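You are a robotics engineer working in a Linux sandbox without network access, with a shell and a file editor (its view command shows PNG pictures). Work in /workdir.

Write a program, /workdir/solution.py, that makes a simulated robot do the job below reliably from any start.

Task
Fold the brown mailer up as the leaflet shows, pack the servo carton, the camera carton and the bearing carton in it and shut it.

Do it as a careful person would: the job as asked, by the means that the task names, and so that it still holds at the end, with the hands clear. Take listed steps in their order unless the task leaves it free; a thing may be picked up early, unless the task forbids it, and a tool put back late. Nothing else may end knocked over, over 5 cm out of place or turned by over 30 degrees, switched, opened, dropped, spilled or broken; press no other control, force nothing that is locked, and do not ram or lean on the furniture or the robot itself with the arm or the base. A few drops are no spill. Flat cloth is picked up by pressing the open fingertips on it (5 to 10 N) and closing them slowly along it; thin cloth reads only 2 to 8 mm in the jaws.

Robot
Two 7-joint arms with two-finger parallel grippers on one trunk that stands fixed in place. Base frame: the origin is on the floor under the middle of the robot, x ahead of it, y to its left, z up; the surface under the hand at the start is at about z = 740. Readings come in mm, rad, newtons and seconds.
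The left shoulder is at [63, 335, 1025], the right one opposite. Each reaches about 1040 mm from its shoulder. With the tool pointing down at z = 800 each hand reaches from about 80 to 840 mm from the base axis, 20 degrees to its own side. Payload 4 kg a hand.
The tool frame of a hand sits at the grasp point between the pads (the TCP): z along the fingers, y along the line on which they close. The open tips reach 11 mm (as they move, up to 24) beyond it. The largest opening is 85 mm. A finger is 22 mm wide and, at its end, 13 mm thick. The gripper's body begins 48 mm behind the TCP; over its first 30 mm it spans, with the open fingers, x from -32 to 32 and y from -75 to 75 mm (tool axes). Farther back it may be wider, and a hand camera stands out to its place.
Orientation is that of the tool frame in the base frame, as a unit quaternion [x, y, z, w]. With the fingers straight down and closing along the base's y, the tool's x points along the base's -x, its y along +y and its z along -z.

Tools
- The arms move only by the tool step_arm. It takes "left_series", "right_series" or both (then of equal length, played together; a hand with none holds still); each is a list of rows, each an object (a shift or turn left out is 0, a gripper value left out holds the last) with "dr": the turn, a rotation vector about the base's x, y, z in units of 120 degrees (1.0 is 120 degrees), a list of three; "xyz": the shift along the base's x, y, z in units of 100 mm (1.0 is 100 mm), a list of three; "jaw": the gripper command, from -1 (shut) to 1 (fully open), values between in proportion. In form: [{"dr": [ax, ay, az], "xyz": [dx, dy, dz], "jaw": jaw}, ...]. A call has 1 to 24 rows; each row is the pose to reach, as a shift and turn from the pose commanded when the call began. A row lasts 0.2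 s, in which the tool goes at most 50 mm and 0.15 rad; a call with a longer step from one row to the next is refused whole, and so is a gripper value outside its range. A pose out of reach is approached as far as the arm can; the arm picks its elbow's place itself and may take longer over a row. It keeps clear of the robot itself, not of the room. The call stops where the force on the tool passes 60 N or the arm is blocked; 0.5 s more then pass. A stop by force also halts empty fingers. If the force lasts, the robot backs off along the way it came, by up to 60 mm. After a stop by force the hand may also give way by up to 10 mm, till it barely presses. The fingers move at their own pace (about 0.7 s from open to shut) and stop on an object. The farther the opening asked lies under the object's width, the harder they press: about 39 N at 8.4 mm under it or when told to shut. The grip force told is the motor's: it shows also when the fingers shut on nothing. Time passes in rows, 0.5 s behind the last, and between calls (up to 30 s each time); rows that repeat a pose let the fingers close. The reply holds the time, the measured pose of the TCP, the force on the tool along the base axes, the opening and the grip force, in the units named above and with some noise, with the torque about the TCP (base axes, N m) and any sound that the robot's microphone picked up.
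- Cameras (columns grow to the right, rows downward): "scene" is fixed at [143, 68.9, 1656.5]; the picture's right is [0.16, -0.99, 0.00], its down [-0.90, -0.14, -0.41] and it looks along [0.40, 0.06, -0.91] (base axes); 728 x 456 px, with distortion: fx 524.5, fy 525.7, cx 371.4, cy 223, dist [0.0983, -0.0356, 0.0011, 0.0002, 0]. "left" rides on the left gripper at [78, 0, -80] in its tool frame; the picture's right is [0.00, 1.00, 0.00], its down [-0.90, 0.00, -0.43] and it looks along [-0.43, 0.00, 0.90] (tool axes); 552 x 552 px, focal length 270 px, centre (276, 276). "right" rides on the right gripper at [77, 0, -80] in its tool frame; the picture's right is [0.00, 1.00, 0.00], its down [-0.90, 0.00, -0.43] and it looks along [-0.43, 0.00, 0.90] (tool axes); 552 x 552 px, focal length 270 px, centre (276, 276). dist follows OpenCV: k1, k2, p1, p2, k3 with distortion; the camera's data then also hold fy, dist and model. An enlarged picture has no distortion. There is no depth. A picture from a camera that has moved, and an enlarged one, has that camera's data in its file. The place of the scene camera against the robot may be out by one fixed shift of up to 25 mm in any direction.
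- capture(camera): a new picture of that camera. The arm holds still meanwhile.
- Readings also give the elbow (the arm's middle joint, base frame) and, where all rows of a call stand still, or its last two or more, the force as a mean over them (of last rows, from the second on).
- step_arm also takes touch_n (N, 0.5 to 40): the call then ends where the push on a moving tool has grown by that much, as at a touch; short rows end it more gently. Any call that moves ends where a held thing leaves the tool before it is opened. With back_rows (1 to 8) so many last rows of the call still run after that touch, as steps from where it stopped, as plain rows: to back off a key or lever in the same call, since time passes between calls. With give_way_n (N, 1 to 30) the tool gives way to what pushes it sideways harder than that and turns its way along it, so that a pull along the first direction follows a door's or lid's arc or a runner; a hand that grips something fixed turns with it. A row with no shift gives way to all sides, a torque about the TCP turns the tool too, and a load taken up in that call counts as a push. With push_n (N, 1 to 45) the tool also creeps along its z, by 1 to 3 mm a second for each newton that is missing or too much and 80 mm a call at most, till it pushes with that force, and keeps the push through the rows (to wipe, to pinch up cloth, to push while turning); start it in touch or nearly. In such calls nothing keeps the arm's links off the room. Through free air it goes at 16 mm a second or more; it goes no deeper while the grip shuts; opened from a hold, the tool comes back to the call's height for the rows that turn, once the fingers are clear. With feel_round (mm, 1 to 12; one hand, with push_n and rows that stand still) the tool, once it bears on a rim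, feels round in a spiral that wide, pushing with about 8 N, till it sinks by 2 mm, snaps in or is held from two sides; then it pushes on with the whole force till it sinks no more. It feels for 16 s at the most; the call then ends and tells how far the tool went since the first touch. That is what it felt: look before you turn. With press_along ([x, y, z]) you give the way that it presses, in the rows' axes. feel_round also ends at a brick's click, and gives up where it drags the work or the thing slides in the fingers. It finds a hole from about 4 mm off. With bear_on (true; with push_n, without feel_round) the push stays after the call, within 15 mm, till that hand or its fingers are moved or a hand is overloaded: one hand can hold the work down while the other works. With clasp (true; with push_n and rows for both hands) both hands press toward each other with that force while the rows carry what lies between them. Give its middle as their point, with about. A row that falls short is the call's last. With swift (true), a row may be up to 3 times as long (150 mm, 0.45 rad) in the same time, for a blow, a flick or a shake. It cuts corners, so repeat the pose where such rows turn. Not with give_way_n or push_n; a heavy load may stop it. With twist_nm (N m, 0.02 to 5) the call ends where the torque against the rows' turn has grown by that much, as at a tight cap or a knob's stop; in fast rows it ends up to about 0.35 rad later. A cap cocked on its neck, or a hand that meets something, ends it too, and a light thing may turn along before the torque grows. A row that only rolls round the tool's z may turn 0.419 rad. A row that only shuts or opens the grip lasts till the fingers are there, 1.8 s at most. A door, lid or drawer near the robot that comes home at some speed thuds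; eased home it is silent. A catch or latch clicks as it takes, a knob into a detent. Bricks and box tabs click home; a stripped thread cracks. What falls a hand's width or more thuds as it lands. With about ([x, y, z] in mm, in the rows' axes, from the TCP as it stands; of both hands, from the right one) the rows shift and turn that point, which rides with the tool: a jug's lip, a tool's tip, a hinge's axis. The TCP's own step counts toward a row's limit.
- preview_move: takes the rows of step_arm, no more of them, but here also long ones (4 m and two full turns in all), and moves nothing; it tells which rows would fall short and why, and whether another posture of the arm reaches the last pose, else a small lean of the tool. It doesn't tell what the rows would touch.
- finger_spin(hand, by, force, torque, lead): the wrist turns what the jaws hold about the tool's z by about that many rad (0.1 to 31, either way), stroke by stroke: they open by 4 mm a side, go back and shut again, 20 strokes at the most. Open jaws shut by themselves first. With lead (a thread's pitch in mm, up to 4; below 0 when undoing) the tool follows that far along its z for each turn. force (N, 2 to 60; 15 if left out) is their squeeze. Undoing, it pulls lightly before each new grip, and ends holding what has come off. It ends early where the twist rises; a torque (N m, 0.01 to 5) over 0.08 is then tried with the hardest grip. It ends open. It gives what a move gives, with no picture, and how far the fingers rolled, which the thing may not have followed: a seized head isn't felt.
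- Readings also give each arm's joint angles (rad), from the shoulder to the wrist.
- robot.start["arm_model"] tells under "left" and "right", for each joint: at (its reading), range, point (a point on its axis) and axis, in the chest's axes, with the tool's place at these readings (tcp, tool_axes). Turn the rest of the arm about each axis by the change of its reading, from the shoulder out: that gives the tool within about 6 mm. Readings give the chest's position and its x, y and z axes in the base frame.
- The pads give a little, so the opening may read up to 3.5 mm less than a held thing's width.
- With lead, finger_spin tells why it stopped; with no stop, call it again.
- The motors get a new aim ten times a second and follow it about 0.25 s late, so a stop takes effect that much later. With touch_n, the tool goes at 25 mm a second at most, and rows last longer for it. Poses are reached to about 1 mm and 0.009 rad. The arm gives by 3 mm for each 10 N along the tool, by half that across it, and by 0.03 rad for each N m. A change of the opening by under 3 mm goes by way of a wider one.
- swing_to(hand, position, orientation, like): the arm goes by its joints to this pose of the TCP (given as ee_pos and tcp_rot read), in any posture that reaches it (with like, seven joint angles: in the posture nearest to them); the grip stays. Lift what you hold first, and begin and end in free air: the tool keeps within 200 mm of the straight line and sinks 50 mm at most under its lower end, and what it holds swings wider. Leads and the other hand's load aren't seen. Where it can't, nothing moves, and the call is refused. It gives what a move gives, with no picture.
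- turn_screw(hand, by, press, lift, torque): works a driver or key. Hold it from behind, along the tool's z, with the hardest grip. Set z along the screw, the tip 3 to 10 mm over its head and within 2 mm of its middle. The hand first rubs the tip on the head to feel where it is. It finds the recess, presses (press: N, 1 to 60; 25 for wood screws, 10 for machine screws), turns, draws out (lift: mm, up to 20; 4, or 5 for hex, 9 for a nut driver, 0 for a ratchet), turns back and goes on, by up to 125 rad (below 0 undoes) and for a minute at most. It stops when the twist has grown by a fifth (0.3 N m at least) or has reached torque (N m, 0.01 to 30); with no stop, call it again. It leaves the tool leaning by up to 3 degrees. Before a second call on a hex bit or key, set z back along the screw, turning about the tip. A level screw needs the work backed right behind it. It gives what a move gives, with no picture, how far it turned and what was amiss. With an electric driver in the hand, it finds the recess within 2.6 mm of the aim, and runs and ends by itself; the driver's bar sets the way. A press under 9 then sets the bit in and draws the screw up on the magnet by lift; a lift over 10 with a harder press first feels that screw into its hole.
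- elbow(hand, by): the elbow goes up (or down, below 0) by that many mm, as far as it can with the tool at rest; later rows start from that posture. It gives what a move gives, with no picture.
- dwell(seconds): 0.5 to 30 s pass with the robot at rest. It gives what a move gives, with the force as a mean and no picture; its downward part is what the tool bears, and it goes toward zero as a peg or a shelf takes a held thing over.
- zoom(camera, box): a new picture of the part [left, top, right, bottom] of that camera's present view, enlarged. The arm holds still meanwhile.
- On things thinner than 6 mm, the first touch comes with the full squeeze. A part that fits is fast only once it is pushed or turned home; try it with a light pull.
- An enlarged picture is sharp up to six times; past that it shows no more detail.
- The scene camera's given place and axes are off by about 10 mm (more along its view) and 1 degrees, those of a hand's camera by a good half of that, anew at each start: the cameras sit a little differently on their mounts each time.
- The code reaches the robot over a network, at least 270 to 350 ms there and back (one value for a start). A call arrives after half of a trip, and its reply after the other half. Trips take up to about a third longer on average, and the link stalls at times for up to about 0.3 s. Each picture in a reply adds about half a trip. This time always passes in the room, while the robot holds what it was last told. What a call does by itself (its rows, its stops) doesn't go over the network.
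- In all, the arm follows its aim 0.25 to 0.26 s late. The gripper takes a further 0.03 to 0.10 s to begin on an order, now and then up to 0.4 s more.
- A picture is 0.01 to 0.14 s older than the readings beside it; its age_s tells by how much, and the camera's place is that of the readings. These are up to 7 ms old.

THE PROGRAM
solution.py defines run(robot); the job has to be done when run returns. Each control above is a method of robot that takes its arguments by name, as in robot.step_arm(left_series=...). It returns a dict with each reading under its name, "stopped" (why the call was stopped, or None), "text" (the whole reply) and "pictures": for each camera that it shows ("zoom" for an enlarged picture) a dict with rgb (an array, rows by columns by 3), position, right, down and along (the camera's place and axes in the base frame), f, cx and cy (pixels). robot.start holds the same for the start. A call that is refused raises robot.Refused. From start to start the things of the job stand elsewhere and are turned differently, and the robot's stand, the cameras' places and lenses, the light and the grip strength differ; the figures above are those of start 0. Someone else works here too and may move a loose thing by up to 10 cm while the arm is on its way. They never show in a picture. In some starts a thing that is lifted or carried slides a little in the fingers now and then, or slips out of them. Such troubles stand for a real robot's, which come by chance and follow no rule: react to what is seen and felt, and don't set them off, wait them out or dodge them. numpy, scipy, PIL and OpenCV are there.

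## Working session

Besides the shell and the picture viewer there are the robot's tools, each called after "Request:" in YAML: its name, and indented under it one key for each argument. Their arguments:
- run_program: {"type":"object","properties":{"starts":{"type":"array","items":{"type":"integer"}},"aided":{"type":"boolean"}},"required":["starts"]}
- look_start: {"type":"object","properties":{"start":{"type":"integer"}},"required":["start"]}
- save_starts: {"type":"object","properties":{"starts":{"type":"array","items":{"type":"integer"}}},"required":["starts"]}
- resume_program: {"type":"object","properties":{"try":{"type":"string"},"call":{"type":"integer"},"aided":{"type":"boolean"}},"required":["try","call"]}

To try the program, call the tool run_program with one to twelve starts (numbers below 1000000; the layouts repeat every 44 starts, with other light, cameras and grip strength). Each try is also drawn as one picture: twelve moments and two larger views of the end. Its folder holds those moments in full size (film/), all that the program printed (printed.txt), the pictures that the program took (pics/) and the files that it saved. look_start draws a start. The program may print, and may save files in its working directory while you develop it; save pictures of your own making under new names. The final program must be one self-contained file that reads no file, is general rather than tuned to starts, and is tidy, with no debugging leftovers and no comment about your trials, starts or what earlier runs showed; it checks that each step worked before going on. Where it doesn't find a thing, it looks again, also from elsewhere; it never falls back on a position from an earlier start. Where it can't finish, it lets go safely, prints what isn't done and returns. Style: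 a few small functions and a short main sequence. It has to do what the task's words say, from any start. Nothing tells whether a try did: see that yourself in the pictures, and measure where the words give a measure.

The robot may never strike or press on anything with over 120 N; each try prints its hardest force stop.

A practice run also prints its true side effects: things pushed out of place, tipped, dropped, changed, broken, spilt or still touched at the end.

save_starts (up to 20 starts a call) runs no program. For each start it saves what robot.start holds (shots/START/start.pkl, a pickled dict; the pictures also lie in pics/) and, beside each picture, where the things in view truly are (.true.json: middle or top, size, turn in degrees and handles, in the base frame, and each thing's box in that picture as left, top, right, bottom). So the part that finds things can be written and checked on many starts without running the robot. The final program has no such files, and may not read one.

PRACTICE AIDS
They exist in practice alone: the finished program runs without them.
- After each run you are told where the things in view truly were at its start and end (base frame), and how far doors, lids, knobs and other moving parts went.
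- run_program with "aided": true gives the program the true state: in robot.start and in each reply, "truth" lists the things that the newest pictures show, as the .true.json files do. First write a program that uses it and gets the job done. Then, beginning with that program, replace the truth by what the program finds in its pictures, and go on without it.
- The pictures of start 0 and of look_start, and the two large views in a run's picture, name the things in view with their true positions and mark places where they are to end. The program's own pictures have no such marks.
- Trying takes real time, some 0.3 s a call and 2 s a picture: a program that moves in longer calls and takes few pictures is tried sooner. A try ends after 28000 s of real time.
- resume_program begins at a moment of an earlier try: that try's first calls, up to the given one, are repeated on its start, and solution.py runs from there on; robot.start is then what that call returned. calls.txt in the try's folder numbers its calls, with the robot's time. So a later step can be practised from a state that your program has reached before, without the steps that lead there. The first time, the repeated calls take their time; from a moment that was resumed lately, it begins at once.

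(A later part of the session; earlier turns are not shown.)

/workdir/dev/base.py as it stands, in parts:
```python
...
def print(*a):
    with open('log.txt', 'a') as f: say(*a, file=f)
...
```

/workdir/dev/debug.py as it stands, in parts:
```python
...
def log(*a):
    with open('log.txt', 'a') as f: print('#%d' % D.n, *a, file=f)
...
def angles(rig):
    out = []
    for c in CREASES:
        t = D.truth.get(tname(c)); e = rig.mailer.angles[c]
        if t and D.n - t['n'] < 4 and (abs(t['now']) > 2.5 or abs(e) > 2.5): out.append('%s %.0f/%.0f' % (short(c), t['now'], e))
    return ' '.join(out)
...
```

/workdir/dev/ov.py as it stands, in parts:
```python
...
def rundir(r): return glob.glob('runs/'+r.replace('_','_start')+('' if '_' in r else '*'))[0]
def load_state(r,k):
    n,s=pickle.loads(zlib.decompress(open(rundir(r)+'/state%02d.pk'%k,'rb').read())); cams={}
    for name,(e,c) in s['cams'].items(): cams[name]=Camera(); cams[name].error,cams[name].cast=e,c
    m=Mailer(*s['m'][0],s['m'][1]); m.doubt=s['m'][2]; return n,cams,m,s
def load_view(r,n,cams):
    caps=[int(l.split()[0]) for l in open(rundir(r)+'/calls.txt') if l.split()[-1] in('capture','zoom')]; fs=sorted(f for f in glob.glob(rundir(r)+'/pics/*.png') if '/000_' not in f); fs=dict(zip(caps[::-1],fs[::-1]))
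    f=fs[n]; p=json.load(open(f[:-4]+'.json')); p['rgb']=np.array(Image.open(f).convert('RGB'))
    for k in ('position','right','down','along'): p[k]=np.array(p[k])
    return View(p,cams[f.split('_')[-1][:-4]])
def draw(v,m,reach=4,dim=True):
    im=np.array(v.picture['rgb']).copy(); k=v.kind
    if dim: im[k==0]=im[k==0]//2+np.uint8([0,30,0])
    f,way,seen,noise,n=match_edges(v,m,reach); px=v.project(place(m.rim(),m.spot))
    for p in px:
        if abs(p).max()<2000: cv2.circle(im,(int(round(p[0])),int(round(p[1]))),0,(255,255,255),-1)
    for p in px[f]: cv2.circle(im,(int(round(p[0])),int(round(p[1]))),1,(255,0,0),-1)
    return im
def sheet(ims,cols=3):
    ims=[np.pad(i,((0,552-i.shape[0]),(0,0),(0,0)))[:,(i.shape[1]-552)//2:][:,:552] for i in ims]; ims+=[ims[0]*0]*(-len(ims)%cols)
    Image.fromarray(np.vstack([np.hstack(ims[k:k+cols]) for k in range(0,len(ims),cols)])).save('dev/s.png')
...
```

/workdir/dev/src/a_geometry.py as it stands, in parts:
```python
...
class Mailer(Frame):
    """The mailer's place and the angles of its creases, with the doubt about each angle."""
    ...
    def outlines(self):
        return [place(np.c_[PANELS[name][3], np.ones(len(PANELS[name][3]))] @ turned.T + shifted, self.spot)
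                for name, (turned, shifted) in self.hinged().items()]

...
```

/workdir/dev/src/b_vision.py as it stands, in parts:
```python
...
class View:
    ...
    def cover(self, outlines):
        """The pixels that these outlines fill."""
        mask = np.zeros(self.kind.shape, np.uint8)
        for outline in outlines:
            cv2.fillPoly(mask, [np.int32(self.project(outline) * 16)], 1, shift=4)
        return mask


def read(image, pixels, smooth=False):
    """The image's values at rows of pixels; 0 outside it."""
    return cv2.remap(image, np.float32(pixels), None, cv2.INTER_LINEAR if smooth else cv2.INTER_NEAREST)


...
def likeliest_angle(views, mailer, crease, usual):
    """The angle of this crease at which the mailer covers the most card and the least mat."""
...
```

Request:
run_program:
  starts: [0,4,23,29,43,14]
  aided: true

```text
start 0: the program ran to its end; ended at 1046 s after 526 calls; force stops 0; side effects: servo carton is still touched; picture: runs/057_start0/film.png
truly, at the start (base frame, mm): brown mailer middle [421.0, 215.0, 741.0], turned -74.0 degrees; servo carton middle [624.0, -18.0, 750.0], turned 59.0 degrees; brown mailer inside top [425.0, 216.0, 742.0], turned -74.0 degrees; camera carton middle [632.0, -144.0, 748.0], turned -15.0 degrees; bearing carton middle [488.0, -90.0, 748.0], turned -54.0 degrees; brown mailer left back ear middle [468.0, 340.0, 741.0], turned to 0.0 degrees (shut 90.0, open 0.0); brown mailer left lid wing middle [549.0, 356.0, 741.0], turned to 0.0 degrees (shut 90.0, open 0.0); brown mailer back wall middle [499.0, 238.0, 741.0], turned to -0.0 degrees (shut 90.0, open 0.0); brown mailer lid middle [576.0, 260.0, 741.0], turned to -0.0 degrees (shut 90.0, open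 0.0); brown mailer left outer wall middle [388.0, 328.0, 741.0], turned to -0.0 degrees (shut 90.0, open 0.0); brown mailer left wall top middle [379.0, 360.0, 741.0], turned to -0.0 degrees (shut 90.0, open 0.0); brown mailer left inner wall middle [370.0, 391.0, 741.0], turned to -0.0 degrees (shut 90.0, open 0.0); brown mailer tuck flap middle [650.0, 282.0, 741.0], turned to -0.0 degrees (shut 90.0, open 0.0); pin cap middle [460.0, 518.0, 752.0], turned 90.0 degrees; gear cover middle [588.0, 528.0, 756.0], turned -90.0 degrees; brown mailer left front ear middle [315.0, 295.0, 741.0], turned to -0.0 degrees (shut 90.0, open 0.0)
truly, at the end (base frame, mm): brown mailer middle [483.0, 229.0, 741.0], turned -81.0 degrees; servo carton middle [467.0, 197.0, 823.0], turned -172.0 degrees; brown mailer inside top [486.0, 230.0, 742.0], turned -81.0 degrees; camera carton middle [512.0, 184.0, 750.0], turned 18.0 degrees; bearing carton middle [476.0, 227.0, 750.0], turned 19.0 degrees; brown mailer right wall top middle [496.0, 146.0, 802.0], turned to 84.0 degrees (shut 90.0, open 0.0); brown mailer front wall middle [432.0, 221.0, 771.0], turned to 89.7 degrees (shut 90.0, open 0.0); brown mailer lid middle [539.0, 238.0, 851.0], turned to 8.0 degrees (shut 90.0, open 0.0); brown mailer right inner wall middle [496.0, 149.0, 773.0], turned to 95.3 degrees (shut 90.0, open 0.0); brown mailer right outer wall middle [497.0, 143.0, 772.0], turned to 89.6 degrees (shut 90.0, open 0.0); brown mailer right lid wing middle [555.0, 140.0, 852.0], turned to 2.8 degrees (shut 90.0, open 0.0); brown mailer right back ear middle [528.0, 151.0, 772.0], turned to 89.4 degrees (shut 90.0, open 0.0); brown mailer back wall middle [537.0, 238.0, 771.0], turned to 83.1 degrees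 (shut 90.0, open 0.0); brown mailer tuck flap middle [539.0, 238.0, 928.0], turned to -2.9 degrees (shut 90.0, open 0.0); brown mailer left wall top middle [469.0, 312.0, 802.0], turned to 79.9 degrees (shut 90.0, open 0.0); brown mailer left lid wing middle [523.0, 337.0, 852.0], turned to 0.1 degrees (shut 90.0, open 0.0)
truly, parts that move: brown mailer left back ear turns from 90 (shut) to 0 (open) degrees: 0 at the start, 0 to 150.4 on the way, 89.4 at the end; brown mailer left lid wing turns from 90 (shut) to 0 (open) degrees: 0 at the start, 0 to 0.1 on the way, 0.1 at the end; brown mailer back wall turns from 90 (shut) to 0 (open) degrees: -0 at the start, -0.1 to 135.2 on the way, 83.1 at the end; brown mailer lid turns from 90 (shut) to 0 (open) degrees: -0 at the start, -0.5 to 25.4 on the way, 8 at the end; brown mailer left outer wall turns from 90 (shut) to 0 (open) degrees: -0 at the start, -0 to 90.6 on the way, 89.6 at the end; brown mailer left wall top turns from 90 (shut) to 0 (open) degrees: -0 at the start, -3 to 84.2 on the way, 79.9 at the end; brown mailer left inner wall turns from 90 (shut) to 0 (open) degrees: -0 at the start, -0.1 to 124.7 on the way, 99.3 at the end; brown mailer tuck flap turns from 90 (shut) to 0 (open) degrees: -0 at the start, -42.4 to 88.8 on the way, -2.9 at the end
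raise_back: the tuck crease stands at 0 degrees
pack: the mailer has been moved
pack: the mailer has been moved
debug stop

start 4: the program ran to its end; ended at 433 s after 176 calls; force stops 0; side effects: spares mailer left inner is still touched; picture: runs/057_start4/film.png
truly, at the start (base frame, mm): brown mailer middle [341.0, 227.0, 741.0], turned -120.0 degrees; servo carton middle [385.0, -72.0, 750.0], turned 44.0 degrees; brown mailer inside top [344.0, 225.0, 742.0], turned -120.0 degrees; camera carton middle [481.0, -74.0, 748.0], turned 68.0 degrees; bearing carton middle [609.0, -19.0, 748.0], turned -126.0 degrees; gear cover middle [488.0, 528.0, 756.0], turned -90.0 degrees; brown mailer left inner wall middle [433.0, 385.0, 741.0], turned to -0.0 degrees (shut 90.0, open 0.0); right claw finger middle [482.0, 612.0, 764.0], turned -90.0 degrees; brown mailer left wall top middle [417.0, 357.0, 741.0], turned to -0.0 degrees (shut 90.0, open 0.0); leaflet middle [747.0, 261.0, 873.0], turned -94.0 degrees; parts board middle [410.0, 570.0, 747.0], turned -90.0 degrees; brown mailer left back ear middle [464.0, 279.0, 741.0], turned to 0.0 degrees (shut 90.0, open 0.0); brown mailer left outer wall middle [400.0, 329.0, 741.0], turned to -0.0 degrees (shut 90.0, open 0.0); pin cap middle [360.0, 518.0, 752.0], turned 90.0 degrees; brown mailer left lid wing middle [531.0, 231.0, 741.0], turned to 0.0 degrees (shut 90.0, open 0.0); gear arm middle [360.0, 595.0, 757.0], turned -90.0 degrees
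truly, at the end (base frame, mm): brown mailer middle [346.0, 223.0, 741.0], turned -118.0 degrees; servo carton middle [361.0, -101.0, 750.0], turned 23.0 degrees; brown mailer inside top [350.0, 222.0, 743.0], turned -118.0 degrees; camera carton middle [646.0, -115.0, 748.0], turned 96.0 degrees; bearing carton middle [658.0, -5.0, 748.0], turned -166.0 degrees; brown mailer left inner wall middle [433.0, 384.0, 741.0], turned to 0.7 degrees (shut 90.0, open 0.0); brown mailer left wall top middle [418.0, 356.0, 741.0], turned to -0.7 degrees (shut 90.0, open 0.0); brown mailer left outer wall middle [402.0, 327.0, 741.0], turned to -0.0 degrees (shut 90.0, open 0.0); brown mailer left front ear middle [348.0, 343.0, 770.0], turned to -9.6 degrees (shut 90.0, open 0.0); brown mailer left back ear middle [467.0, 279.0, 741.0], turned to 0.0 degrees (shut 90.0, open 0.0); brown mailer front wall middle [300.0, 248.0, 771.0], turned to 88.4 degrees (shut 90.0, open 0.0); brown mailer right front ear middle [247.0, 157.0, 770.0], turned to -9.6 degrees (shut 90.0, open 0.0); pin cap middle [360.0, 518.0, 752.0], turned 90.0 degrees; gear cover middle [488.0, 528.0, 756.0], turned -90.0 degrees; brown mailer right outer wall middle [290.0, 120.0, 741.0], turned to 0.0 degrees (shut 90.0, open 0.0); brown mailer left lid wing middle [536.0, 234.0, 741.0], turned to -0.0 degrees (shut 90.0, open 0.0)
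truly, parts that move: brown mailer left inner wall turns from 90 (shut) to 0 (open) degrees: -0 at the start, -0 to 0.9 on the way, 0.7 at the end; brown mailer left wall top turns from 90 (shut) to 0 (open) degrees: -0 at the start, -0.8 to -0 on the way, -0.7 at the end; brown mailer left back ear turns from 90 (shut) to 0 (open) degrees: 0 at the start, 0 to 0 on the way, 0 at the end; brown mailer left outer wall turns from 90 (shut) to 0 (open) degrees: -0 at the start, -0 to 0.1 on the way, -0 at the end; brown mailer left lid wing turns from 90 (shut) to 0 (open) degrees: 0 at the start, 0 to 0 on the way, -0 at the end; brown mailer left front ear turns from 90 (shut) to 0 (open) degrees: -0 at the start, -22.3 to -0 on the way, -9.6 at the end; brown mailer back wall turns from 90 (shut) to 0 (open) degrees: -0 at the start, -0 to -0 on the way, -0 at the end; brown mailer lid turns from 90 (shut) to 0 (open) degrees: -0 at the start, -0 to -0 on the way, -0 at the end
raise_front: the front crease stands at 68 degrees
raise_front: the front crease stands at 63 degrees
raise_front: the front crease stands at 68 degrees
debug stop

start 23: the program ran to its end; ended at 380 s after 159 calls; force stops 0; side effects: spares mailer right inner is still touched; picture: runs/057_start23/film.png
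truly, at the start (base frame, mm): brown mailer middle [438.0, 60.0, 741.0], turned -85.0 degrees; servo carton middle [554.0, -95.0, 750.0], turned 123.0 degrees; brown mailer inside top [442.0, 61.0, 742.0], turned -85.0 degrees; camera carton middle [341.0, -119.0, 748.0], turned 94.0 degrees; bearing carton middle [658.0, -139.0, 748.0], turned -28.0 degrees; blue plug middle [528.0, -385.0, 745.0], turned -90.0 degrees; blue plug middle [528.0, -445.0, 745.0], turned -90.0 degrees; brown mailer right inner wall middle [453.0, -122.0, 741.0], turned to -0.0 degrees (shut 90.0, open 0.0); blue lead middle [421.0, -415.0, 742.0]; brown mailer right wall top middle [450.0, -90.0, 741.0], turned to -0.0 degrees (shut 90.0, open 0.0); brown mailer right back ear middle [526.0, -39.0, 741.0], turned to 0.0 degrees (shut 90.0, open 0.0); brown mailer left outer wall middle [428.0, 178.0, 741.0], turned to -0.0 degrees (shut 90.0, open 0.0); brown mailer left wall top middle [426.0, 211.0, 741.0], turned to -0.0 degrees (shut 90.0, open 0.0); brown mailer left inner wall middle [423.0, 243.0, 741.0], turned to -0.0 degrees (shut 90.0, open 0.0); brown mailer right outer wall middle [447.0, -57.0, 741.0], turned to -0.0 degrees (shut 90.0, open 0.0); brown mailer right lid wing middle [607.0, -26.0, 741.0], turned to 0.0 degrees (shut 90.0, open 0.0)
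truly, at the end (base frame, mm): brown mailer middle [446.0, 63.0, 741.0], turned -87.0 degrees; servo carton middle [566.0, -150.0, 750.0], turned 95.0 degrees; brown mailer inside top [450.0, 63.0, 743.0], turned -87.0 degrees; camera carton middle [320.0, -125.0, 748.0], turned 114.0 degrees; bearing carton middle [658.0, -139.0, 748.0], turned -28.0 degrees; brown mailer right inner wall middle [454.0, -120.0, 741.0], turned to 0.7 degrees (shut 90.0, open 0.0); brown mailer right wall top middle [453.0, -88.0, 741.0], turned to -0.7 degrees (shut 90.0, open 0.0); brown mailer right outer wall middle [451.0, -55.0, 741.0], turned to -0.0 degrees (shut 90.0, open 0.0); brown mailer right front ear middle [394.0, -46.0, 770.0], turned to -11.6 degrees (shut 90.0, open 0.0); brown mailer right back ear middle [531.0, -40.0, 741.0], turned to 0.0 degrees (shut 90.0, open 0.0); brown mailer front wall middle [394.0, 60.0, 771.0], turned to 89.1 degrees (shut 90.0, open 0.0); brown mailer left front ear middle [385.0, 166.0, 770.0], turned to -11.6 degrees (shut 90.0, open 0.0); brown mailer left outer wall middle [441.0, 180.0, 741.0], turned to 0.1 degrees (shut 90.0, open 0.0); brown mailer right lid wing middle [612.0, -30.0, 741.0], turned to 0.0 degrees (shut 90.0, open 0.0); brown mailer left wall top middle [439.0, 213.0, 741.0], turned to -0.0 degrees (shut 90.0, open 0.0); brown mailer back wall middle [528.0, 66.0, 741.0], turned to -0.0 degrees (shut 90.0, open 0.0)
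truly, parts that move: brown mailer right inner wall turns from 90 (shut) to 0 (open) degrees: -0 at the start, -0 to 0.8 on the way, 0.7 at the end; brown mailer right wall top turns from 90 (shut) to 0 (open) degrees: -0 at the start, -0.7 to -0 on the way, -0.7 at the end; brown mailer right back ear turns from 90 (shut) to 0 (open) degrees: 0 at the start, 0 to 0.1 on the way, 0 at the end; brown mailer left outer wall turns from 90 (shut) to 0 (open) degrees: -0 at the start, -0 to 0.3 on the way, 0.1 at the end; brown mailer left wall top turns from 90 (shut) to 0 (open) degrees: -0 at the start, -0 to -0 on the way, -0 at the end; brown mailer left inner wall turns from 90 (shut) to 0 (open) degrees: -0 at the start, -0 to -0 on the way, -0 at the end; brown mailer right outer wall turns from 90 (shut) to 0 (open) degrees: -0 at the start, -0 to 0.1 on the way, -0 at the end; brown mailer right lid wing turns from 90 (shut) to 0 (open) degrees: 0 at the start, 0 to 0 on the way, 0 at the end
raise_front: the front crease stands at 61 degrees
raise_front: the front crease stands at 65 degrees
raise_front: the front crease stands at 65 degrees
debug stop

start 29: the program ran to its end; ended at 1313 s after 597 calls; force stops 0; side effects: none; picture: runs/057_start29/film.png
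truly, at the start (base frame, mm): brown mailer middle [532.0, 154.0, 741.0], turned -168.0 degrees; servo carton middle [631.0, -133.0, 750.0], turned -45.0 degrees; brown mailer inside top [533.0, 150.0, 742.0], turned -168.0 degrees; camera carton middle [621.0, -231.0, 748.0], turned 53.0 degrees; bearing carton middle [714.0, -181.0, 748.0], turned 63.0 degrees; brown mailer front wall middle [515.0, 234.0, 741.0], turned to 0.0 degrees (shut 90.0, open 0.0); brown mailer right front ear middle [411.0, 211.0, 741.0], turned to -0.0 degrees (shut 90.0, open 0.0); brown mailer tuck flap middle [581.0, -79.0, 741.0], turned to -0.0 degrees (shut 90.0, open 0.0); brown mailer right outer wall middle [417.0, 130.0, 741.0], turned to -0.0 degrees (shut 90.0, open 0.0); brown mailer left front ear middle [620.0, 255.0, 741.0], turned to -0.0 degrees (shut 90.0, open 0.0); brown mailer right wall top middle [385.0, 123.0, 741.0], turned to -0.0 degrees (shut 90.0, open 0.0); brown mailer right lid wing middle [468.0, -25.0, 741.0], turned to 0.0 degrees (shut 90.0, open 0.0); brown mailer left outer wall middle [647.0, 179.0, 741.0], turned to -0.0 degrees (shut 90.0, open 0.0); pin cap middle [510.0, 418.0, 752.0], turned 90.0 degrees; brown mailer back wall middle [549.0, 74.0, 741.0], turned to -0.0 degrees (shut 90.0, open 0.0); pin cap middle [445.0, 418.0, 752.0], turned 90.0 degrees
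truly, at the end (base frame, mm): brown mailer middle [465.0, 136.0, 741.0], turned -82.0 degrees; servo carton middle [470.0, 145.0, 761.0], turned 12.0 degrees; brown mailer inside top [469.0, 136.0, 742.0], turned -82.0 degrees; camera carton middle [488.0, 106.0, 750.0], turned 102.0 degrees; bearing carton middle [449.0, 188.0, 750.0], turned 4.0 degrees; brown mailer left lid wing middle [477.0, 234.0, 847.0], turned to 34.3 degrees (shut 90.0, open 0.0); brown mailer left wall top middle [454.0, 220.0, 802.0], turned to 94.6 degrees (shut 90.0, open 0.0); brown mailer left outer wall middle [454.0, 222.0, 772.0], turned to 89.6 degrees (shut 90.0, open 0.0); brown mailer left inner wall middle [454.0, 216.0, 772.0], turned to 84.7 degrees (shut 90.0, open 0.0); brown mailer left back ear middle [482.0, 223.0, 770.0], turned to 89.5 degrees (shut 90.0, open 0.0); brown mailer lid middle [502.0, 141.0, 850.0], turned to 14.8 degrees (shut 90.0, open 0.0); brown mailer tuck flap middle [483.0, 138.0, 924.0], turned to -5.1 degrees (shut 90.0, open 0.0); brown mailer front wall middle [414.0, 129.0, 771.0], turned to 89.5 degrees (shut 90.0, open 0.0); brown mailer right lid wing middle [521.0, 44.0, 852.0], turned to -18.9 degrees (shut 90.0, open 0.0); brown mailer back wall middle [515.0, 143.0, 772.0], turned to 90.9 degrees (shut 90.0, open 0.0); brown mailer right wall top middle [476.0, 52.0, 802.0], turned to 80.9 degrees (shut 90.0, open 0.0)
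truly, parts that move: brown mailer front wall turns from 90 (shut) to 0 (open) degrees: 0 at the start, 0 to 147.2 on the way, 89.5 at the end; brown mailer right front ear turns from 90 (shut) to 0 (open) degrees: -0 at the start, -21.4 to 149.5 on the way, 89.5 at the end; brown mailer tuck flap turns from 90 (shut) to 0 (open) degrees: -0 at the start, -42.7 to 89 on the way, -5.1 at the end; brown mailer right outer wall turns from 90 (shut) to 0 (open) degrees: -0 at the start, -2.5 to 90.5 on the way, 89.6 at the end; brown mailer left front ear turns from 90 (shut) to 0 (open) degrees: -0 at the start, -20.3 to 148.6 on the way, 89.4 at the end; brown mailer right wall top turns from 90 (shut) to 0 (open) degrees: -0 at the start, -3.1 to 84.2 on the way, 80.9 at the end; brown mailer right lid wing turns from 90 (shut) to 0 (open) degrees: 0 at the start, -39.3 to 14 on the way, -18.9 at the end; brown mailer left outer wall turns from 90 (shut) to 0 (open) degrees: -0 at the start, -0 to 90.6 on the way, 89.6 at the end
raise_front: the front crease stands at 11 degrees
fold_tuck: the tuck crease stands at 24 degrees
fold_wing: the left hand falls short of its aim
debug stop

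start 43: the program ran to its end; ended at 413 s after 176 calls; force stops 0; side effects: spares mailer right inner is still touched; picture: runs/057_start43/film.png
truly, at the start (base frame, mm): brown mailer middle [438.0, 196.0, 741.0], turned -77.0 degrees; servo carton middle [563.0, -21.0, 750.0], turned -115.0 degrees; brown mailer inside top [442.0, 197.0, 742.0], turned -77.0 degrees; camera carton middle [697.0, 122.0, 748.0], turned -16.0 degrees; bearing carton middle [671.0, 11.0, 748.0], turned -73.0 degrees; brown mailer left back ear middle [492.0, 318.0, 741.0], turned to 0.0 degrees (shut 90.0, open 0.0); brown mailer left inner wall middle [396.0, 374.0, 741.0], turned to -0.0 degrees (shut 90.0, open 0.0); brown mailer left wall top middle [404.0, 342.0, 741.0], turned to -0.0 degrees (shut 90.0, open 0.0); brown mailer left lid wing middle [573.0, 330.0, 741.0], turned to 0.0 degrees (shut 90.0, open 0.0); brown mailer right inner wall middle [481.0, 18.0, 741.0], turned to -0.0 degrees (shut 90.0, open 0.0); brown mailer left outer wall middle [411.0, 310.0, 741.0], turned to -0.0 degrees (shut 90.0, open 0.0); brown mailer right wall top middle [473.0, 49.0, 741.0], turned to -0.0 degrees (shut 90.0, open 0.0); blue plug middle [628.0, -235.0, 745.0], turned -90.0 degrees; blue lead middle [521.0, -265.0, 742.0]; pin cap middle [510.0, 568.0, 752.0], turned 90.0 degrees; pin cap middle [445.0, 568.0, 752.0], turned 90.0 degrees
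truly, at the end (base frame, mm): brown mailer middle [448.0, 199.0, 741.0], turned -80.0 degrees; servo carton middle [374.0, -55.0, 750.0], turned -64.0 degrees; brown mailer inside top [452.0, 200.0, 743.0], turned -80.0 degrees; camera carton middle [691.0, -69.0, 748.0], turned 7.0 degrees; bearing carton middle [663.0, 10.0, 748.0], turned -75.0 degrees; brown mailer right inner wall middle [481.0, 19.0, 741.0], turned to 0.6 degrees (shut 90.0, open 0.0); brown mailer right wall top middle [475.0, 51.0, 741.0], turned to -0.6 degrees (shut 90.0, open 0.0); brown mailer right outer wall middle [469.0, 84.0, 741.0], turned to -0.0 degrees (shut 90.0, open 0.0); brown mailer right front ear middle [412.0, 85.0, 770.0], turned to -12.9 degrees (shut 90.0, open 0.0); brown mailer right back ear middle [546.0, 109.0, 741.0], turned to 0.3 degrees (shut 90.0, open 0.0); brown mailer front wall middle [398.0, 190.0, 771.0], turned to 89.8 degrees (shut 90.0, open 0.0); brown mailer left front ear middle [374.0, 294.0, 770.0], turned to -12.9 degrees (shut 90.0, open 0.0); brown mailer left outer wall middle [427.0, 315.0, 741.0], turned to 0.0 degrees (shut 90.0, open 0.0); brown mailer right lid wing middle [626.0, 130.0, 741.0], turned to 0.1 degrees (shut 90.0, open 0.0); brown mailer left wall top middle [422.0, 348.0, 741.0], turned to 0.0 degrees (shut 90.0, open 0.0); brown mailer back wall middle [529.0, 214.0, 741.0], turned to -0.0 degrees (shut 90.0, open 0.0)
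truly, parts that move: brown mailer left back ear turns from 90 (shut) to 0 (open) degrees: 0 at the start, 0 to 0.1 on the way, 0.1 at the end; brown mailer left inner wall turns from 90 (shut) to 0 (open) degrees: -0 at the start, -0 to -0 on the way, 0 at the end; brown mailer left wall top turns from 90 (shut) to 0 (open) degrees: -0 at the start, -0 to -0 on the way, 0 at the end; brown mailer left lid wing turns from 90 (shut) to 0 (open) degrees: 0 at the start, 0 to 0 on the way, 0 at the end; brown mailer right inner wall turns from 90 (shut) to 0 (open) degrees: -0 at the start, -0 to 0.8 on the way, 0.6 at the end; brown mailer left outer wall turns from 90 (shut) to 0 (open) degrees: -0 at the start, -0 to 0.7 on the way, 0 at the end; brown mailer right wall top turns from 90 (shut) to 0 (open) degrees: -0 at the start, -0.7 to -0 on the way, -0.6 at the end; brown mailer right outer wall turns from 90 (shut) to 0 (open) degrees: -0 at the start, -0 to 0.2 on the way, -0 at the end
raise_front: the front crease stands at 62 degrees
raise_front: the front crease stands at 67 degrees
raise_front: the front crease stands at 66 degrees
debug stop

start 14: the program ran to its end; ended at 406 s after 175 calls; force stops 0; side effects: spares mailer left inner is still touched; picture: runs/057_start14/film.png
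truly, at the start (base frame, mm): brown mailer middle [423.0, 299.0, 741.0], turned -109.0 degrees; servo carton middle [405.0, -16.0, 750.0], turned -57.0 degrees; brown mailer inside top [427.0, 298.0, 742.0], turned -109.0 degrees; camera carton middle [483.0, -92.0, 748.0], turned 90.0 degrees; bearing carton middle [542.0, -15.0, 748.0], turned 90.0 degrees; gear cover middle [538.0, 578.0, 756.0], turned -90.0 degrees; brown mailer left inner wall middle [484.0, 472.0, 741.0], turned to -0.0 degrees (shut 90.0, open 0.0); brown mailer left wall top middle [473.0, 441.0, 741.0], turned to -0.0 degrees (shut 90.0, open 0.0); pin cap middle [410.0, 568.0, 752.0], turned 90.0 degrees; brown mailer left outer wall middle [462.0, 410.0, 741.0], turned to -0.0 degrees (shut 90.0, open 0.0); brown mailer left back ear middle [534.0, 373.0, 741.0], turned to 0.0 degrees (shut 90.0, open 0.0); parts board middle [460.0, 620.0, 747.0], turned -90.0 degrees; right claw finger middle [532.0, 662.0, 764.0], turned -90.0 degrees; brown mailer left front ear middle [383.0, 426.0, 741.0], turned to -0.0 degrees (shut 90.0, open 0.0); gear arm middle [410.0, 645.0, 757.0], turned -90.0 degrees; pin cap middle [345.0, 568.0, 752.0], turned 90.0 degrees
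truly, at the end (base frame, mm): brown mailer middle [431.0, 297.0, 741.0], turned -108.0 degrees; servo carton middle [330.0, -65.0, 750.0], turned -60.0 degrees; brown mailer inside top [435.0, 295.0, 743.0], turned -108.0 degrees; camera carton middle [269.0, -6.0, 748.0], turned 133.0 degrees; bearing carton middle [675.0, -50.0, 748.0], turned 100.0 degrees; brown mailer left inner wall middle [486.0, 471.0, 741.0], turned to 0.6 degrees (shut 90.0, open 0.0); brown mailer left wall top middle [477.0, 440.0, 741.0], turned to -0.5 degrees (shut 90.0, open 0.0); brown mailer left outer wall middle [467.0, 409.0, 741.0], turned to -0.0 degrees (shut 90.0, open 0.0); brown mailer left front ear middle [411.0, 415.0, 770.0], turned to -6.5 degrees (shut 90.0, open 0.0); brown mailer left back ear middle [539.0, 374.0, 741.0], turned to 0.0 degrees (shut 90.0, open 0.0); brown mailer front wall middle [381.0, 313.0, 771.0], turned to 87.3 degrees (shut 90.0, open 0.0); brown mailer right front ear middle [346.0, 212.0, 770.0], turned to -6.5 degrees (shut 90.0, open 0.0); gear cover middle [538.0, 578.0, 756.0], turned -90.0 degrees; pin cap middle [410.0, 568.0, 752.0], turned 90.0 degrees; parts board middle [460.0, 620.0, 747.0], turned -90.0 degrees; brown mailer right outer wall middle [396.0, 185.0, 741.0], turned to 0.0 degrees (shut 90.0, open 0.0)
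truly, parts that move: brown mailer left inner wall turns from 90 (shut) to 0 (open) degrees: -0 at the start, -0 to 0.6 on the way, 0.6 at the end; brown mailer left wall top turns from 90 (shut) to 0 (open) degrees: -0 at the start, -0.5 to -0 on the way, -0.5 at the end; brown mailer left outer wall turns from 90 (shut) to 0 (open) degrees: -0 at the start, -0.1 to 0.3 on the way, -0 at the end; brown mailer left back ear turns from 90 (shut) to 0 (open) degrees: 0 at the start, 0 to 0 on the way, 0 at the end; brown mailer left front ear turns from 90 (shut) to 0 (open) degrees: -0 at the start, -18 to -0 on the way, -6.5 at the end; brown mailer front wall turns from 90 (shut) to 0 (open) degrees: 0 at the start, 0 to 146.3 on the way, 87.3 at the end; brown mailer right outer wall turns from 90 (shut) to 0 (open) degrees: -0 at the start, -0 to 0.2 on the way, 0 at the end; brown mailer right back ear turns from 90 (shut) to 0 (open) degrees: 0 at the start, 0 to 0 on the way, 0 at the end
raise_front: the front crease stands at 12 degrees
raise_front: the front crease stands at 69 degrees
raise_front: the front crease stands at 68 degrees
debug stop
```

```bash
cd /workdir; W=200 dev/lg 057 'FAILED|STOP|confirm front|ARC' | cut -c1-170
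```

```text
== 057_start0
#83  confirm front 22 | Fr 22/22
#104  confirm front 82 | Fr 83/82
#143 FAILED the tuck crease stands at 0 degrees [289  10  32] F[0 1 0] [ 2 -9  1] F[-3 -4 23] [-15.  76. -69.  51.  66.  84. 133.] [ 30.  82. -78.  59.  77.  84. 107.]
#184   ARC [209.5  61.7] radial -2.6 tang -0.3 op 2.4 back 7 lid 6 tuck 76 z 743.0 [431. 190.  16.]
#186   ARC [184.3 117.9] radial -0.4 tang -0.7 op 2.4 back 24 lid 11 tuck 55 z 748.0 [431. 190.  16.]
#188   ARC [126.2 169.4] radial -0.1 tang -1.0 op 2.4 back 54 lid 10 tuck 27 z 742.0 [430. 190.  16.]
#190   ARC [ 49.9 188.2] radial 3.8 tang -1.3 op 2.4 back 82 lid 10 tuck 1 z 741.0 [430. 190.  16.]
#192   ARC [-31.2 168.5] radial 5.0 tang -1.2 op 2.4 back 102 lid 24 tuck -21 z 741.0 [430. 190.  16.]
#194   ARC [-90.4 119.4] radial 3.3 tang -1.1 op 2.4 back 128 lid 25 tuck -37 z 741.0 [431. 190.  16.]
#196   ARC [-98.2 107.8] radial 3.7 tang -0.9 op 2.4 back 134 lid 25 tuck -42 z 741.0 [432. 190.  16.]
#459 FAILED the mailer has been moved [-38 241 137] F[-1  0  1] [-28  36  85] F[ 0  0 -1] [-67.  58. -90. 107.  52.  74. 134.] [ 34.  76. -84.  52.  83.  91. 105.]
#525 FAILED the mailer has been moved [-18 191 145] F[0 0 0] [-21 -28  81] F[ 0  0 -1] [-68.  59. -92. 107.  52.  76. 136.] [ 32.  75. -82.  57.  81.  89. 100.]
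== 057_start4
#102  confirm front 25 | Fr 25/25
#122  confirm front 68 | Fr 88/68 LFE -8/-1 RFE -8/-1
#122 FAILED the front crease stands at 68 degrees [  1 180   0] F[-2  1 23] [-86 -45 105] F[0 0 0] [ -50.   68.  -74.  119.   77.   67. -123.] [ 45.  62. -65.  67.  54.  
#148  confirm front 63 | Fr 88/63 LFE -10/-1 RFE -10/-0
#148 FAILED the front crease stands at 63 degrees [  1 180   0] F[-4  0 24] [-84 -44 105] F[1 0 0] [ -51.   69.  -75.  119.   77.   68. -123.] [ 45.  62. -65.  68.  54.  
#175  confirm front 68 | Fr 88/68 LFE -10/-1 RFE -10/-1
#175 FAILED the front crease stands at 68 degrees [  2 180   1] F[-2  0 24] [-85 -46 106] F[-1  0  0] [ -51.   69.  -75.  119.   78.   68. -124.] [ 43.  66. -75.  69.  63
== 057_start14
#99  confirm front 12 | Fr 13/12
#99 FAILED the front crease stands at 12 degrees [25 20  0] F[ 3  0 24] [-142  -31   32] F[0 0 0] [-39.  69. -74. 114.  77.  67. -51.] [ 56.  76. -65.  41.  62.  85.  68.
#128  confirm front 31 | Fr 31/31
#148  confirm front 69 | Fr 87/69 LFE -6/-0 RFE -6/-0
#148 FAILED the front crease stands at 69 degrees [  1 180   1] F[-3 -1 25] [-84 -43 105] F[ 1  0 -2] [ -57.   70.  -72.  104.   74.   69. -114.] [ 51.  71. -66.  39.  60
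#174  confirm front 68 | Fr 87/68 LFE -6/-0 RFE -6/-1
#174 FAILED the front crease stands at 68 degrees [ -1 179   1] F[-3 -1 24] [-83 -47 104] F[ 0  0 -1] [ -57.   71.  -74.  104.   74.   71. -114.] [ 50.  70. -64.  41.  57
== 057_start23
#83  confirm front 24 | Fr 24/24
#102  confirm front 61 | Fr 89/61 LFE -11/-0 RFE -11/-0
#102 FAILED the front crease stands at 61 degrees [-86  44 104] F[1 1 0] [   1 -180    0] F[-2 -4 24] [-10.  60. -89. 114.  63.  78.  77.] [  -2.   55.  -50.  105.   56. 
#130  confirm front 65 | Fr 89/65 LFE -11/-0 RFE -11/-0
#130 FAILED the front crease stands at 65 degrees [-84  45 105] F[ 0  0 -1] [   1 -180    0] F[-4 -2 24] [-11.  60. -89. 114.  63.  78.  78.] [  -1.   53.  -47.  105.   5
#158  confirm front 65 | Fr 89/65 LFE -12/-1 RFE -12/-0
#158 FAILED the front crease stands at 65 degrees [-86  46 106] F[-1 -1  0] [   1 -180    0] F[-3 -3 24] [-11.  60. -89. 114.  63.  78.  78.] [  -2.   54.  -49.  105.   5
== 057_start29
#67  confirm front 11 | Fr 11/11
#67 FAILED the front crease stands at 11 degrees [-139   25   34] F[0 0 0] [ 27 -18   0] F[-3 -5 23] [ -33.   65.  -71.   98.   66.   69. -158.] [  23.   77.  -67.   56. 
#96  confirm front 31 | Fr 30/31
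#116  confirm front 95 | Fr 105/95 LFE -8/-0 RFE 4/-0
#170   ARC [209.5  61.7] radial -2.8 tang -0.2 op 2.5 back 6 lid 6 tuck 77 z 742.0 [423. 142.   6.]
#172   ARC [184.3 117.9] radial 0.8 tang -0.9 op 2.5 back 24 lid 12 tuck 54 z 744.0 [422. 142.   6.]
#174   ARC [126.2 169.4] radial 4.1 tang -1.6 op 2.5 back 52 lid 13 tuck 26 z 741.0 [422. 142.   6.]
#176   ARC [ 49.9 188.2] radial 7.8 tang -1.3 op 2.5 back 79 lid 16 tuck -3 z 741.0 [422. 142.   6.]
#178   ARC [-31.2 168.5] radial 3.3 tang -0.6 op 2.5 back 98 lid 32 tuck -24 z 742.0 [422. 142.   6.]
#180   ARC [-90.4 119.4] radial 2.5 tang -1.7 op 2.5 back 125 lid 30 tuck -38 z 742.0 [422. 142.   6.]
#182   ARC [-98.2 107.8] radial 2.4 tang -1.3 op 2.5 back 132 lid 27 tuck -43 z 742.0 [423. 143.   6.]
#522 FAILED the tuck crease stands at 24 degrees [ 22 200 240] F[0 0 0] [ -4 -92  60] F[-1 -1 19] [-80.  58. -93. 103.  23.  64.  63.] [  -1.   69.  -74.   85.   59.   60
#596 FAILED the left hand falls short of its aim [-31 104 101] F[0 0 1] [ -18 -220  138] F[0 0 0] [ -49.   55.  -82.  120.   54.   51. -156.] [-16.  68. -94.  94.  64.  8
== 057_start43
#99  confirm front 28 | Fr 28/28
#119  confirm front 62 | Fr 88/62 LFE -9/-0 RFE -9/-0
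#119 FAILED the front crease stands at 62 degrees [-88  44 105] F[ 1 -1  0] [   1 -180    0] F[-1 -3 24] [-32.  58. -94. 124.  61.  76.  79.] [   9.   73.  -69.   82.   6
#147  confirm front 67 | Fr 90/67 LFE -13/-1 RFE -13/-0
#147 FAILED the front crease stands at 67 degrees [-86  44 106] F[-1  0  0] [   2 -180    0] F[-2 -5 23] [-33.  59. -94. 123.  61.  76.  81.] [  10.   69.  -63.   82.   6
#175  confirm front 66 | Fr 90/66 LFE -13/-1 RFE -13/-0
#175 FAILED the front crease stands at 66 degrees [-86  46 106] F[0 1 0] [   1 -182    0] F[-3 -5 24] [-33.  59. -94. 124.  61.  76.  81.] [  10.   69.  -63.   83.   64. 
17:05
```

```bash
cd /workdir; cat > dev/o1.py <<'E'
exec(open('dev/ov.py').read().split("if __name__")[0])
ims=[]
for r,n,spot in (('057_43',119,None),('057_4',122,None)):
    _,cams,m,s=load_state(r,2)
    l=[l for l in open(rundir(r)+'/log.txt') if l.startswith('#%d '%n) and 'fit' in l][0]; m.spot=np.array([float(v) for v in re.findall(r'\[([^\]]*)\]',l)[0].split()])
    vs=[load_view(r,k,cams) for k in (n-2,n-1,n)]; m.angles['front']=88
    sq=np.ones((7,7),np.uint8)
    for v in vs:
        core=cv2.erode(v.kind,sq).clip(0,1)+cv2.dilate(v.kind,sq).clip(-1,0)
        o=np.array([(core*v.cover(Mailer(*m.spot,m.angles|{'front':a}).outlines())).sum() for a in range(30,121,10)]); print((o-o.max()).astype(int))
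        ims.append(draw(v,m))
    print(likeliest_angle(vs,m,'front',85))
sheet(ims)
E
python3 dev/o1.py
```

```text
[-13056  -9384  -4623    -39      0      0      0      0      0      0]
[    0   -31   -85  -132  -197  -263  -366  -779 -1855 -3012]
[-1826 -1428  -963  -411    -1     0     0     0     0     0]
70
[-8021 -4758 -1123   -42     0     0     0     0     0     0]
[  -11   -19   -15   -18    -1     0  -132  -695 -2198 -3702]
[-135 -107  -58  -22    0    0    0    0    0    0]
80
```

View /workdir/dev/s.png

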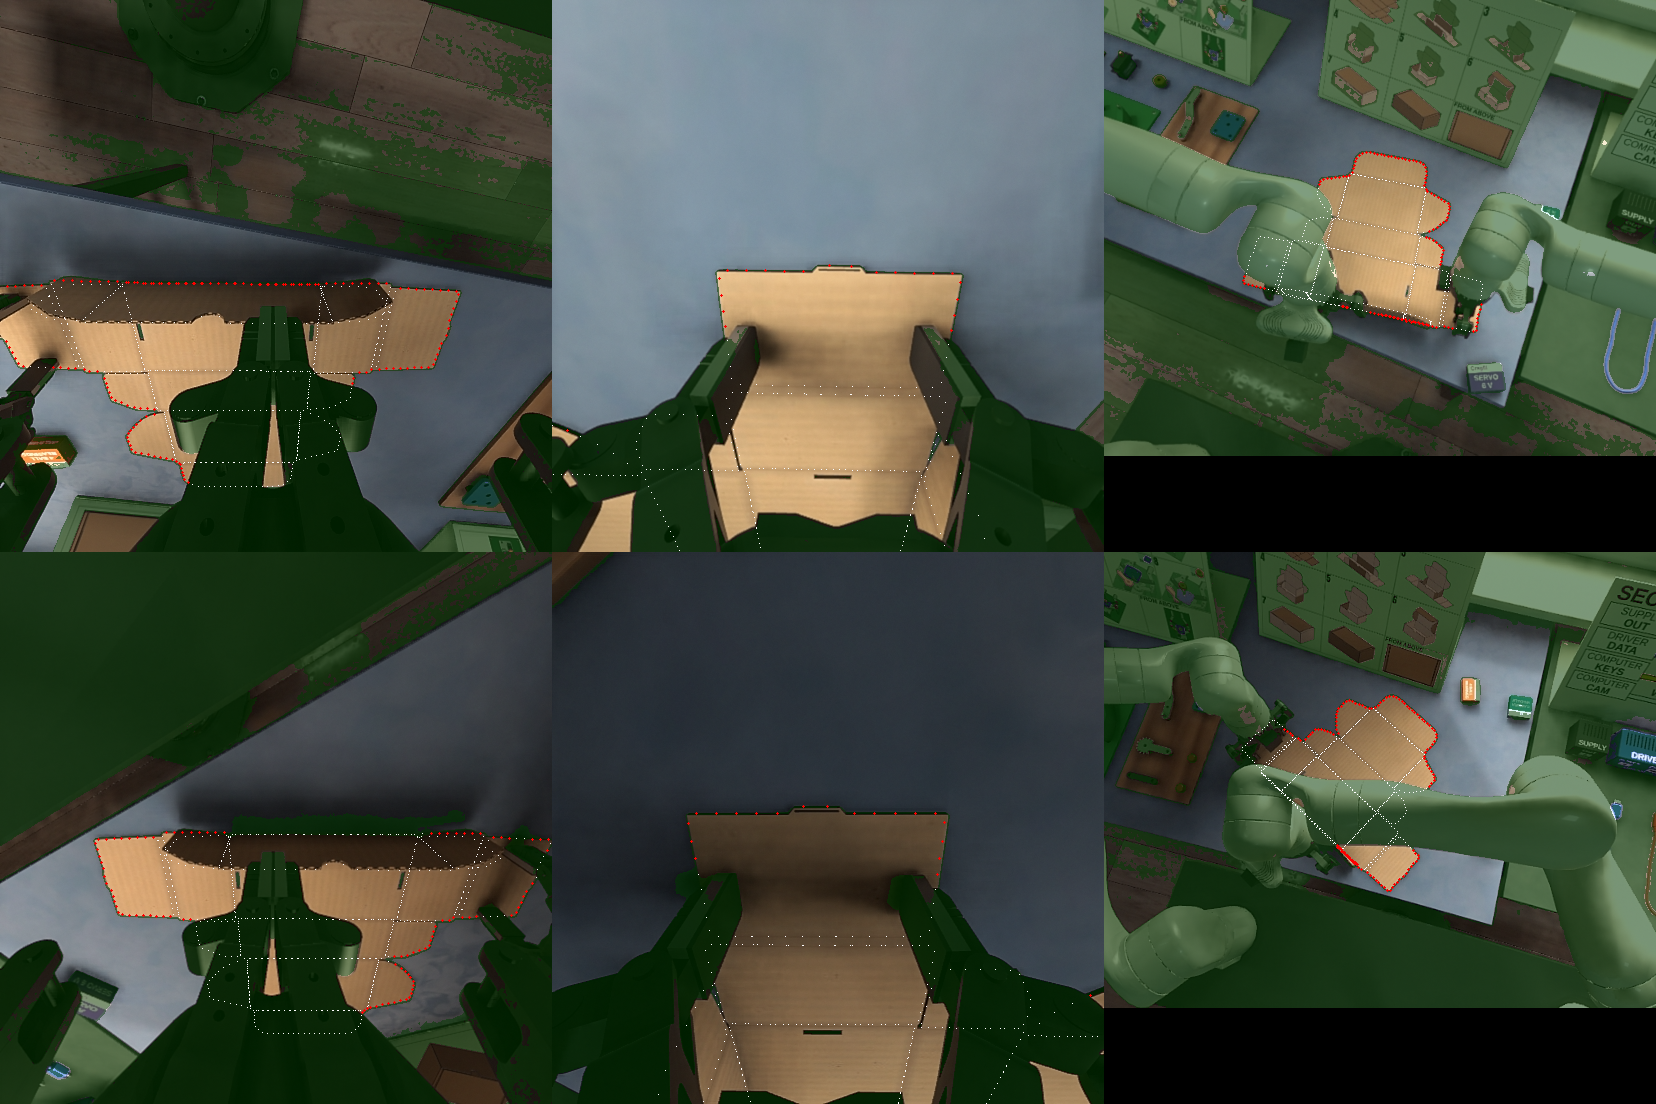

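```bash
cd /workdir; j(){ awk -F'|' -v a=$2 -v b=$3 '{n=substr($1,2)+0; if(n>=a&&n<=b){split($3,l,"] \\[");split($4,r,"] \\["); print $1,$2,l[1]"]","|",r[1]"]"}}' runs/057_start$1/joints.txt; }; echo 14; j 14 88 97; echo; j 14 117 126; echo 29; j 29 55 65; echo 0; j 0 131 141; echo; j 0 160 170; grep -n 'STEP 16' -A40 runs/057_start0/log.txt | cut -c1-150
```

```text
14
#89   step_   [26 21  0] F[-4  1 23] |  [-131  -32    5] F[ 0  1 -1]
#90   step_   [26 21  0] F[-4  2 23] |  [-129  -32   -1] F[0 0 0]
#91   step_   [26 21  1] F[-4  1 23] |  [-122  -32   -1] F[-4  2  0]
#92   step_   [28 21  1] F[-1  0 23] |  [-120  -32   -2] F[-8  2  1]
#93   step_   [28 21  1] F[ 0  0 23] |  [-120  -32   -1] F[-12   1   4]
#94   step_   [29 21  1] F[ 2 -1 22] |  [-118  -32   -2] F[-13   3   4]
#95   step_   [30 21  0] F[ 4  0 24] |  [-83 -31  49] F[0 0 0]
#96   step_   [30 21  0] F[ 3  0 24] |  [-136  -34   32] F[0 0 0]

#118   step_   [31 20  0] F[-5  0 24] |  [-130  -30    6] F[0 1 0]
#119   step_   [31 20  0] F[-5  1 25] |  [-131  -31   -2] F[0 0 0]
#120   step_   [31 20  1] F[-4  1 25] |  [-121  -31   -2] F[-2  1  0]
#121   step_   [31 20  1] F[-3  1 25] |  [-121  -31   -2] F[-7  2  3]
#122   step_   [32 20  1] F[-1  0 24] |  [-119  -31   -2] F[-10   2   3]
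#123   step_   [33 20  1] F[ 1 -1 24] |  [-118  -32   -2] F[-13   2   4]
#124   step_   [33 20  1] F[ 2 -1 24] |  [-85 -31  48] F[-2  2  0]
#125   step_   [33 20  1] F[ 1  0 23] |  [-137  -31   30] F[0 1 1]
29
#55   step_   [-344  -94  278] F[0 0 0] |  [ 29 -17   1] F[-3 -5 18]
#56   swing   [-343  -95  278] F[1 0 0] |  [ 29 -17   1] F[-3 -5 25]
#57   step_   [-129   31   87] F[0 0 0] |  [ 29 -17   1] F[-3 -4 24]
#59   step_   [-130   31    9] F[1 0 0] |  [ 29 -17   1] F[-3 -6 24]
#60   step_   [-131   31    2] F[0 0 0] |  [ 29 -17   1] F[-3 -5 24]
#61   step_   [-124   29    2] F[-3  7  1] |  [ 29 -17   1] F[-3 -5 24]
#62   step_   [-123   30    1] F[-3 12  5] |  [ 29 -17   1] F[-3 -5 24]
#63   step_   [-88  30  53] F[ 0  0 -1] |  [ 29 -18   0] F[-2 -4 22]
#64   step_   [-136   29   34] F[0 0 0] |  [ 29 -18   0] F[-3 -5 23]
0
#132   step_   [282   9   4] F[ 0  0 -1] |  [ 2 -9  1] F[-5 -4 23]
#133   step_   [282   9   0] F[0 0 0] |  [ 2 -9  1] F[-4 -5 24]
#134   step_   [270  10   1] F[0 1 1] |  [ 2 -9  1] F[-4 -5 23]
#135   step_   [264   9   1] F[1 0 3] |  [ 2 -9  1] F[-4 -4 23]
#136   step_   [258   8   1] F[2 1 4] |  [ 2 -9  1] F[-4 -5 24]
#137   step_   [251   8   1] F[2 0 4] |  [ 2 -9  1] F[-4 -5 23]
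#138   step_   [247   9   1] F[2 0 4] |  [ 2 -9  1] F[-4 -4 23]
#139   step_   [230  10  40] F[-1  0 -1] |  [ 2 -9  1] F[-4 -4 23]
#140   step_   [289  10  32] F[0 1 0] |  [ 2 -8  1] F[-3 -4 23]

#160   step_   [285  11   3] F[-1  0  0] |  [ 5 -9  1] F[-4 -7 23]
#161   step_   [284  11  -2] F[-1  1  4] |  [ 6 -9  1] F[-4 -5 24]
#162   step_   [275  11  -1] F[5 1 3] |  [ 6 -9  1] F[-4 -5 24]
#163   step_   [273  13  -1] F[12  5  2] |  [ 6 -9  0] F[-4 -5 24]
#164   step_   [246  13  46] F[6 3 5] |  [ 6 -9  0] F[-4 -4 23]
#165   step_   [291  11  27] F[0 0 0] |  [ 6 -9  0] F[-4 -5 23]
#169   step_   [295   7  26] F[-1 -1  0] |  [ 9 -7 28] F[0 1 0]
#170   step_   [295   7  26] F[ 0 -1  0] |  [ 9 -7 89] F[ 0 -1  0]
109:#419 STEP 16 pack right camera t=862 16:58:45
110-#424   carton camera [ 632.5 -144.5   75. ] err [ 0.5 -0.5  0. ] ('in', array([  75.9, -358.6,    8. ]), 0)
111-#426   carton camera [ 632.5 -144.    75.8] err [0.5 0.  0.8] ('in', array([  75.9, -358.6,    8. ]), 0)
112-#434   fit 1 m 1.28 d 0.3 [495.5 196.   10. ] err [ 0.5  0.  -0. ] 
113-#446   carton camera [530. 158.   9.] err [3. 0. 0.] ('in', array([ 17.8, -19.3,  10. ]), 0)
114-#446 STEP 17 pack right bearing t=906 16:59:18
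115-#449   carton bearing [ 496.  -105.5  102.8] err [ 1.  -0.5 -0.2] ('in', array([ -46. , -276.5,    8. ]), 0)
116-#451   carton bearing [ 495.5 -105.   103.5] err [0.5 0.  0.5] ('in', array([ -46. , -276.5,    8. ]), 0)
117-#459   fit 1 m 1.25 d 0.3 [507.  175.2   7.2] err [-0.   0.2  0.2] 
118-#459 FAILED the mailer has been moved [-38 241 137] F[-1  0  1] [-28  36  85] F[ 0  0 -1] [-67.  58. -90. 107.  52.  74. 134.] [ 34.  76. -84.  52
119-#477   fit 1 m 1.34 d 0.6 [507.2 175.    7.3] err [0.2 0.  0.3] 
120-#484   fit 1 m 1.67 d 0.4 [484.1 196.1   8.1] err [-2.9  0.1  0.1] 
121-#488   carton bearing [ 497.  -105.   103.5] err [0.  0.  0.5] ('in', array([ -32. , -299.5,    8. ]), 0)
122-#490   carton bearing [ 497.5 -105.   104.2] err [0.5 0.  1.2] ('in', array([ -32. , -299.5,    8. ]), 0)
123-#498   fit 1 m 1.29 d 0.4 [487.8 195.4   8.2] err [ 0.8 -0.6  0.2] 
124-#511   carton bearing [480. 227.  18.] err [ 4.  0. -1.] ('in', array([-7.2, -0.9, 10. ]), 0)
125-#511 STEP 18 pack right servo t=1021 17:00:39
126-#514   carton servo [676.  -45.5 100.5] err [ 1.  -0.5  0.5] ('in', array([ 146.8, -300.7,   10. ]), 0)
127-#516   carton servo [675.5 -45.  101.2] err [0.5 0.  1.2] ('in', array([ 146.8, -300.7,   10. ]), 0)
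128-#523   fit 1 m 0.33 d 1.0 [487.6 201.6   9.6] err [  4.6 -27.4   0.6] 
129-#525   fit 3 m 1.16 d 0.2 [483.5 228.    9.7] err [ 0.5 -1.   0.7] 
130-#525 FAILED the mailer has been moved [-18 191 145] F[0 0 0] [-21 -28  81] F[ 0  0 -1] [-68.  59. -92. 107.  52.  76. 136.] [ 32.  75. -82.  57.  
131-#526 angles Fr 90/86 Ba 83/83 Li 8/8 Tu -3/-3 LR 80/86 LI 99/94 RBE 89/85 RW 3/3 RO 90/90 RR 84/89 RI 95/97
132-#526 END t=1042 17:00:58
```

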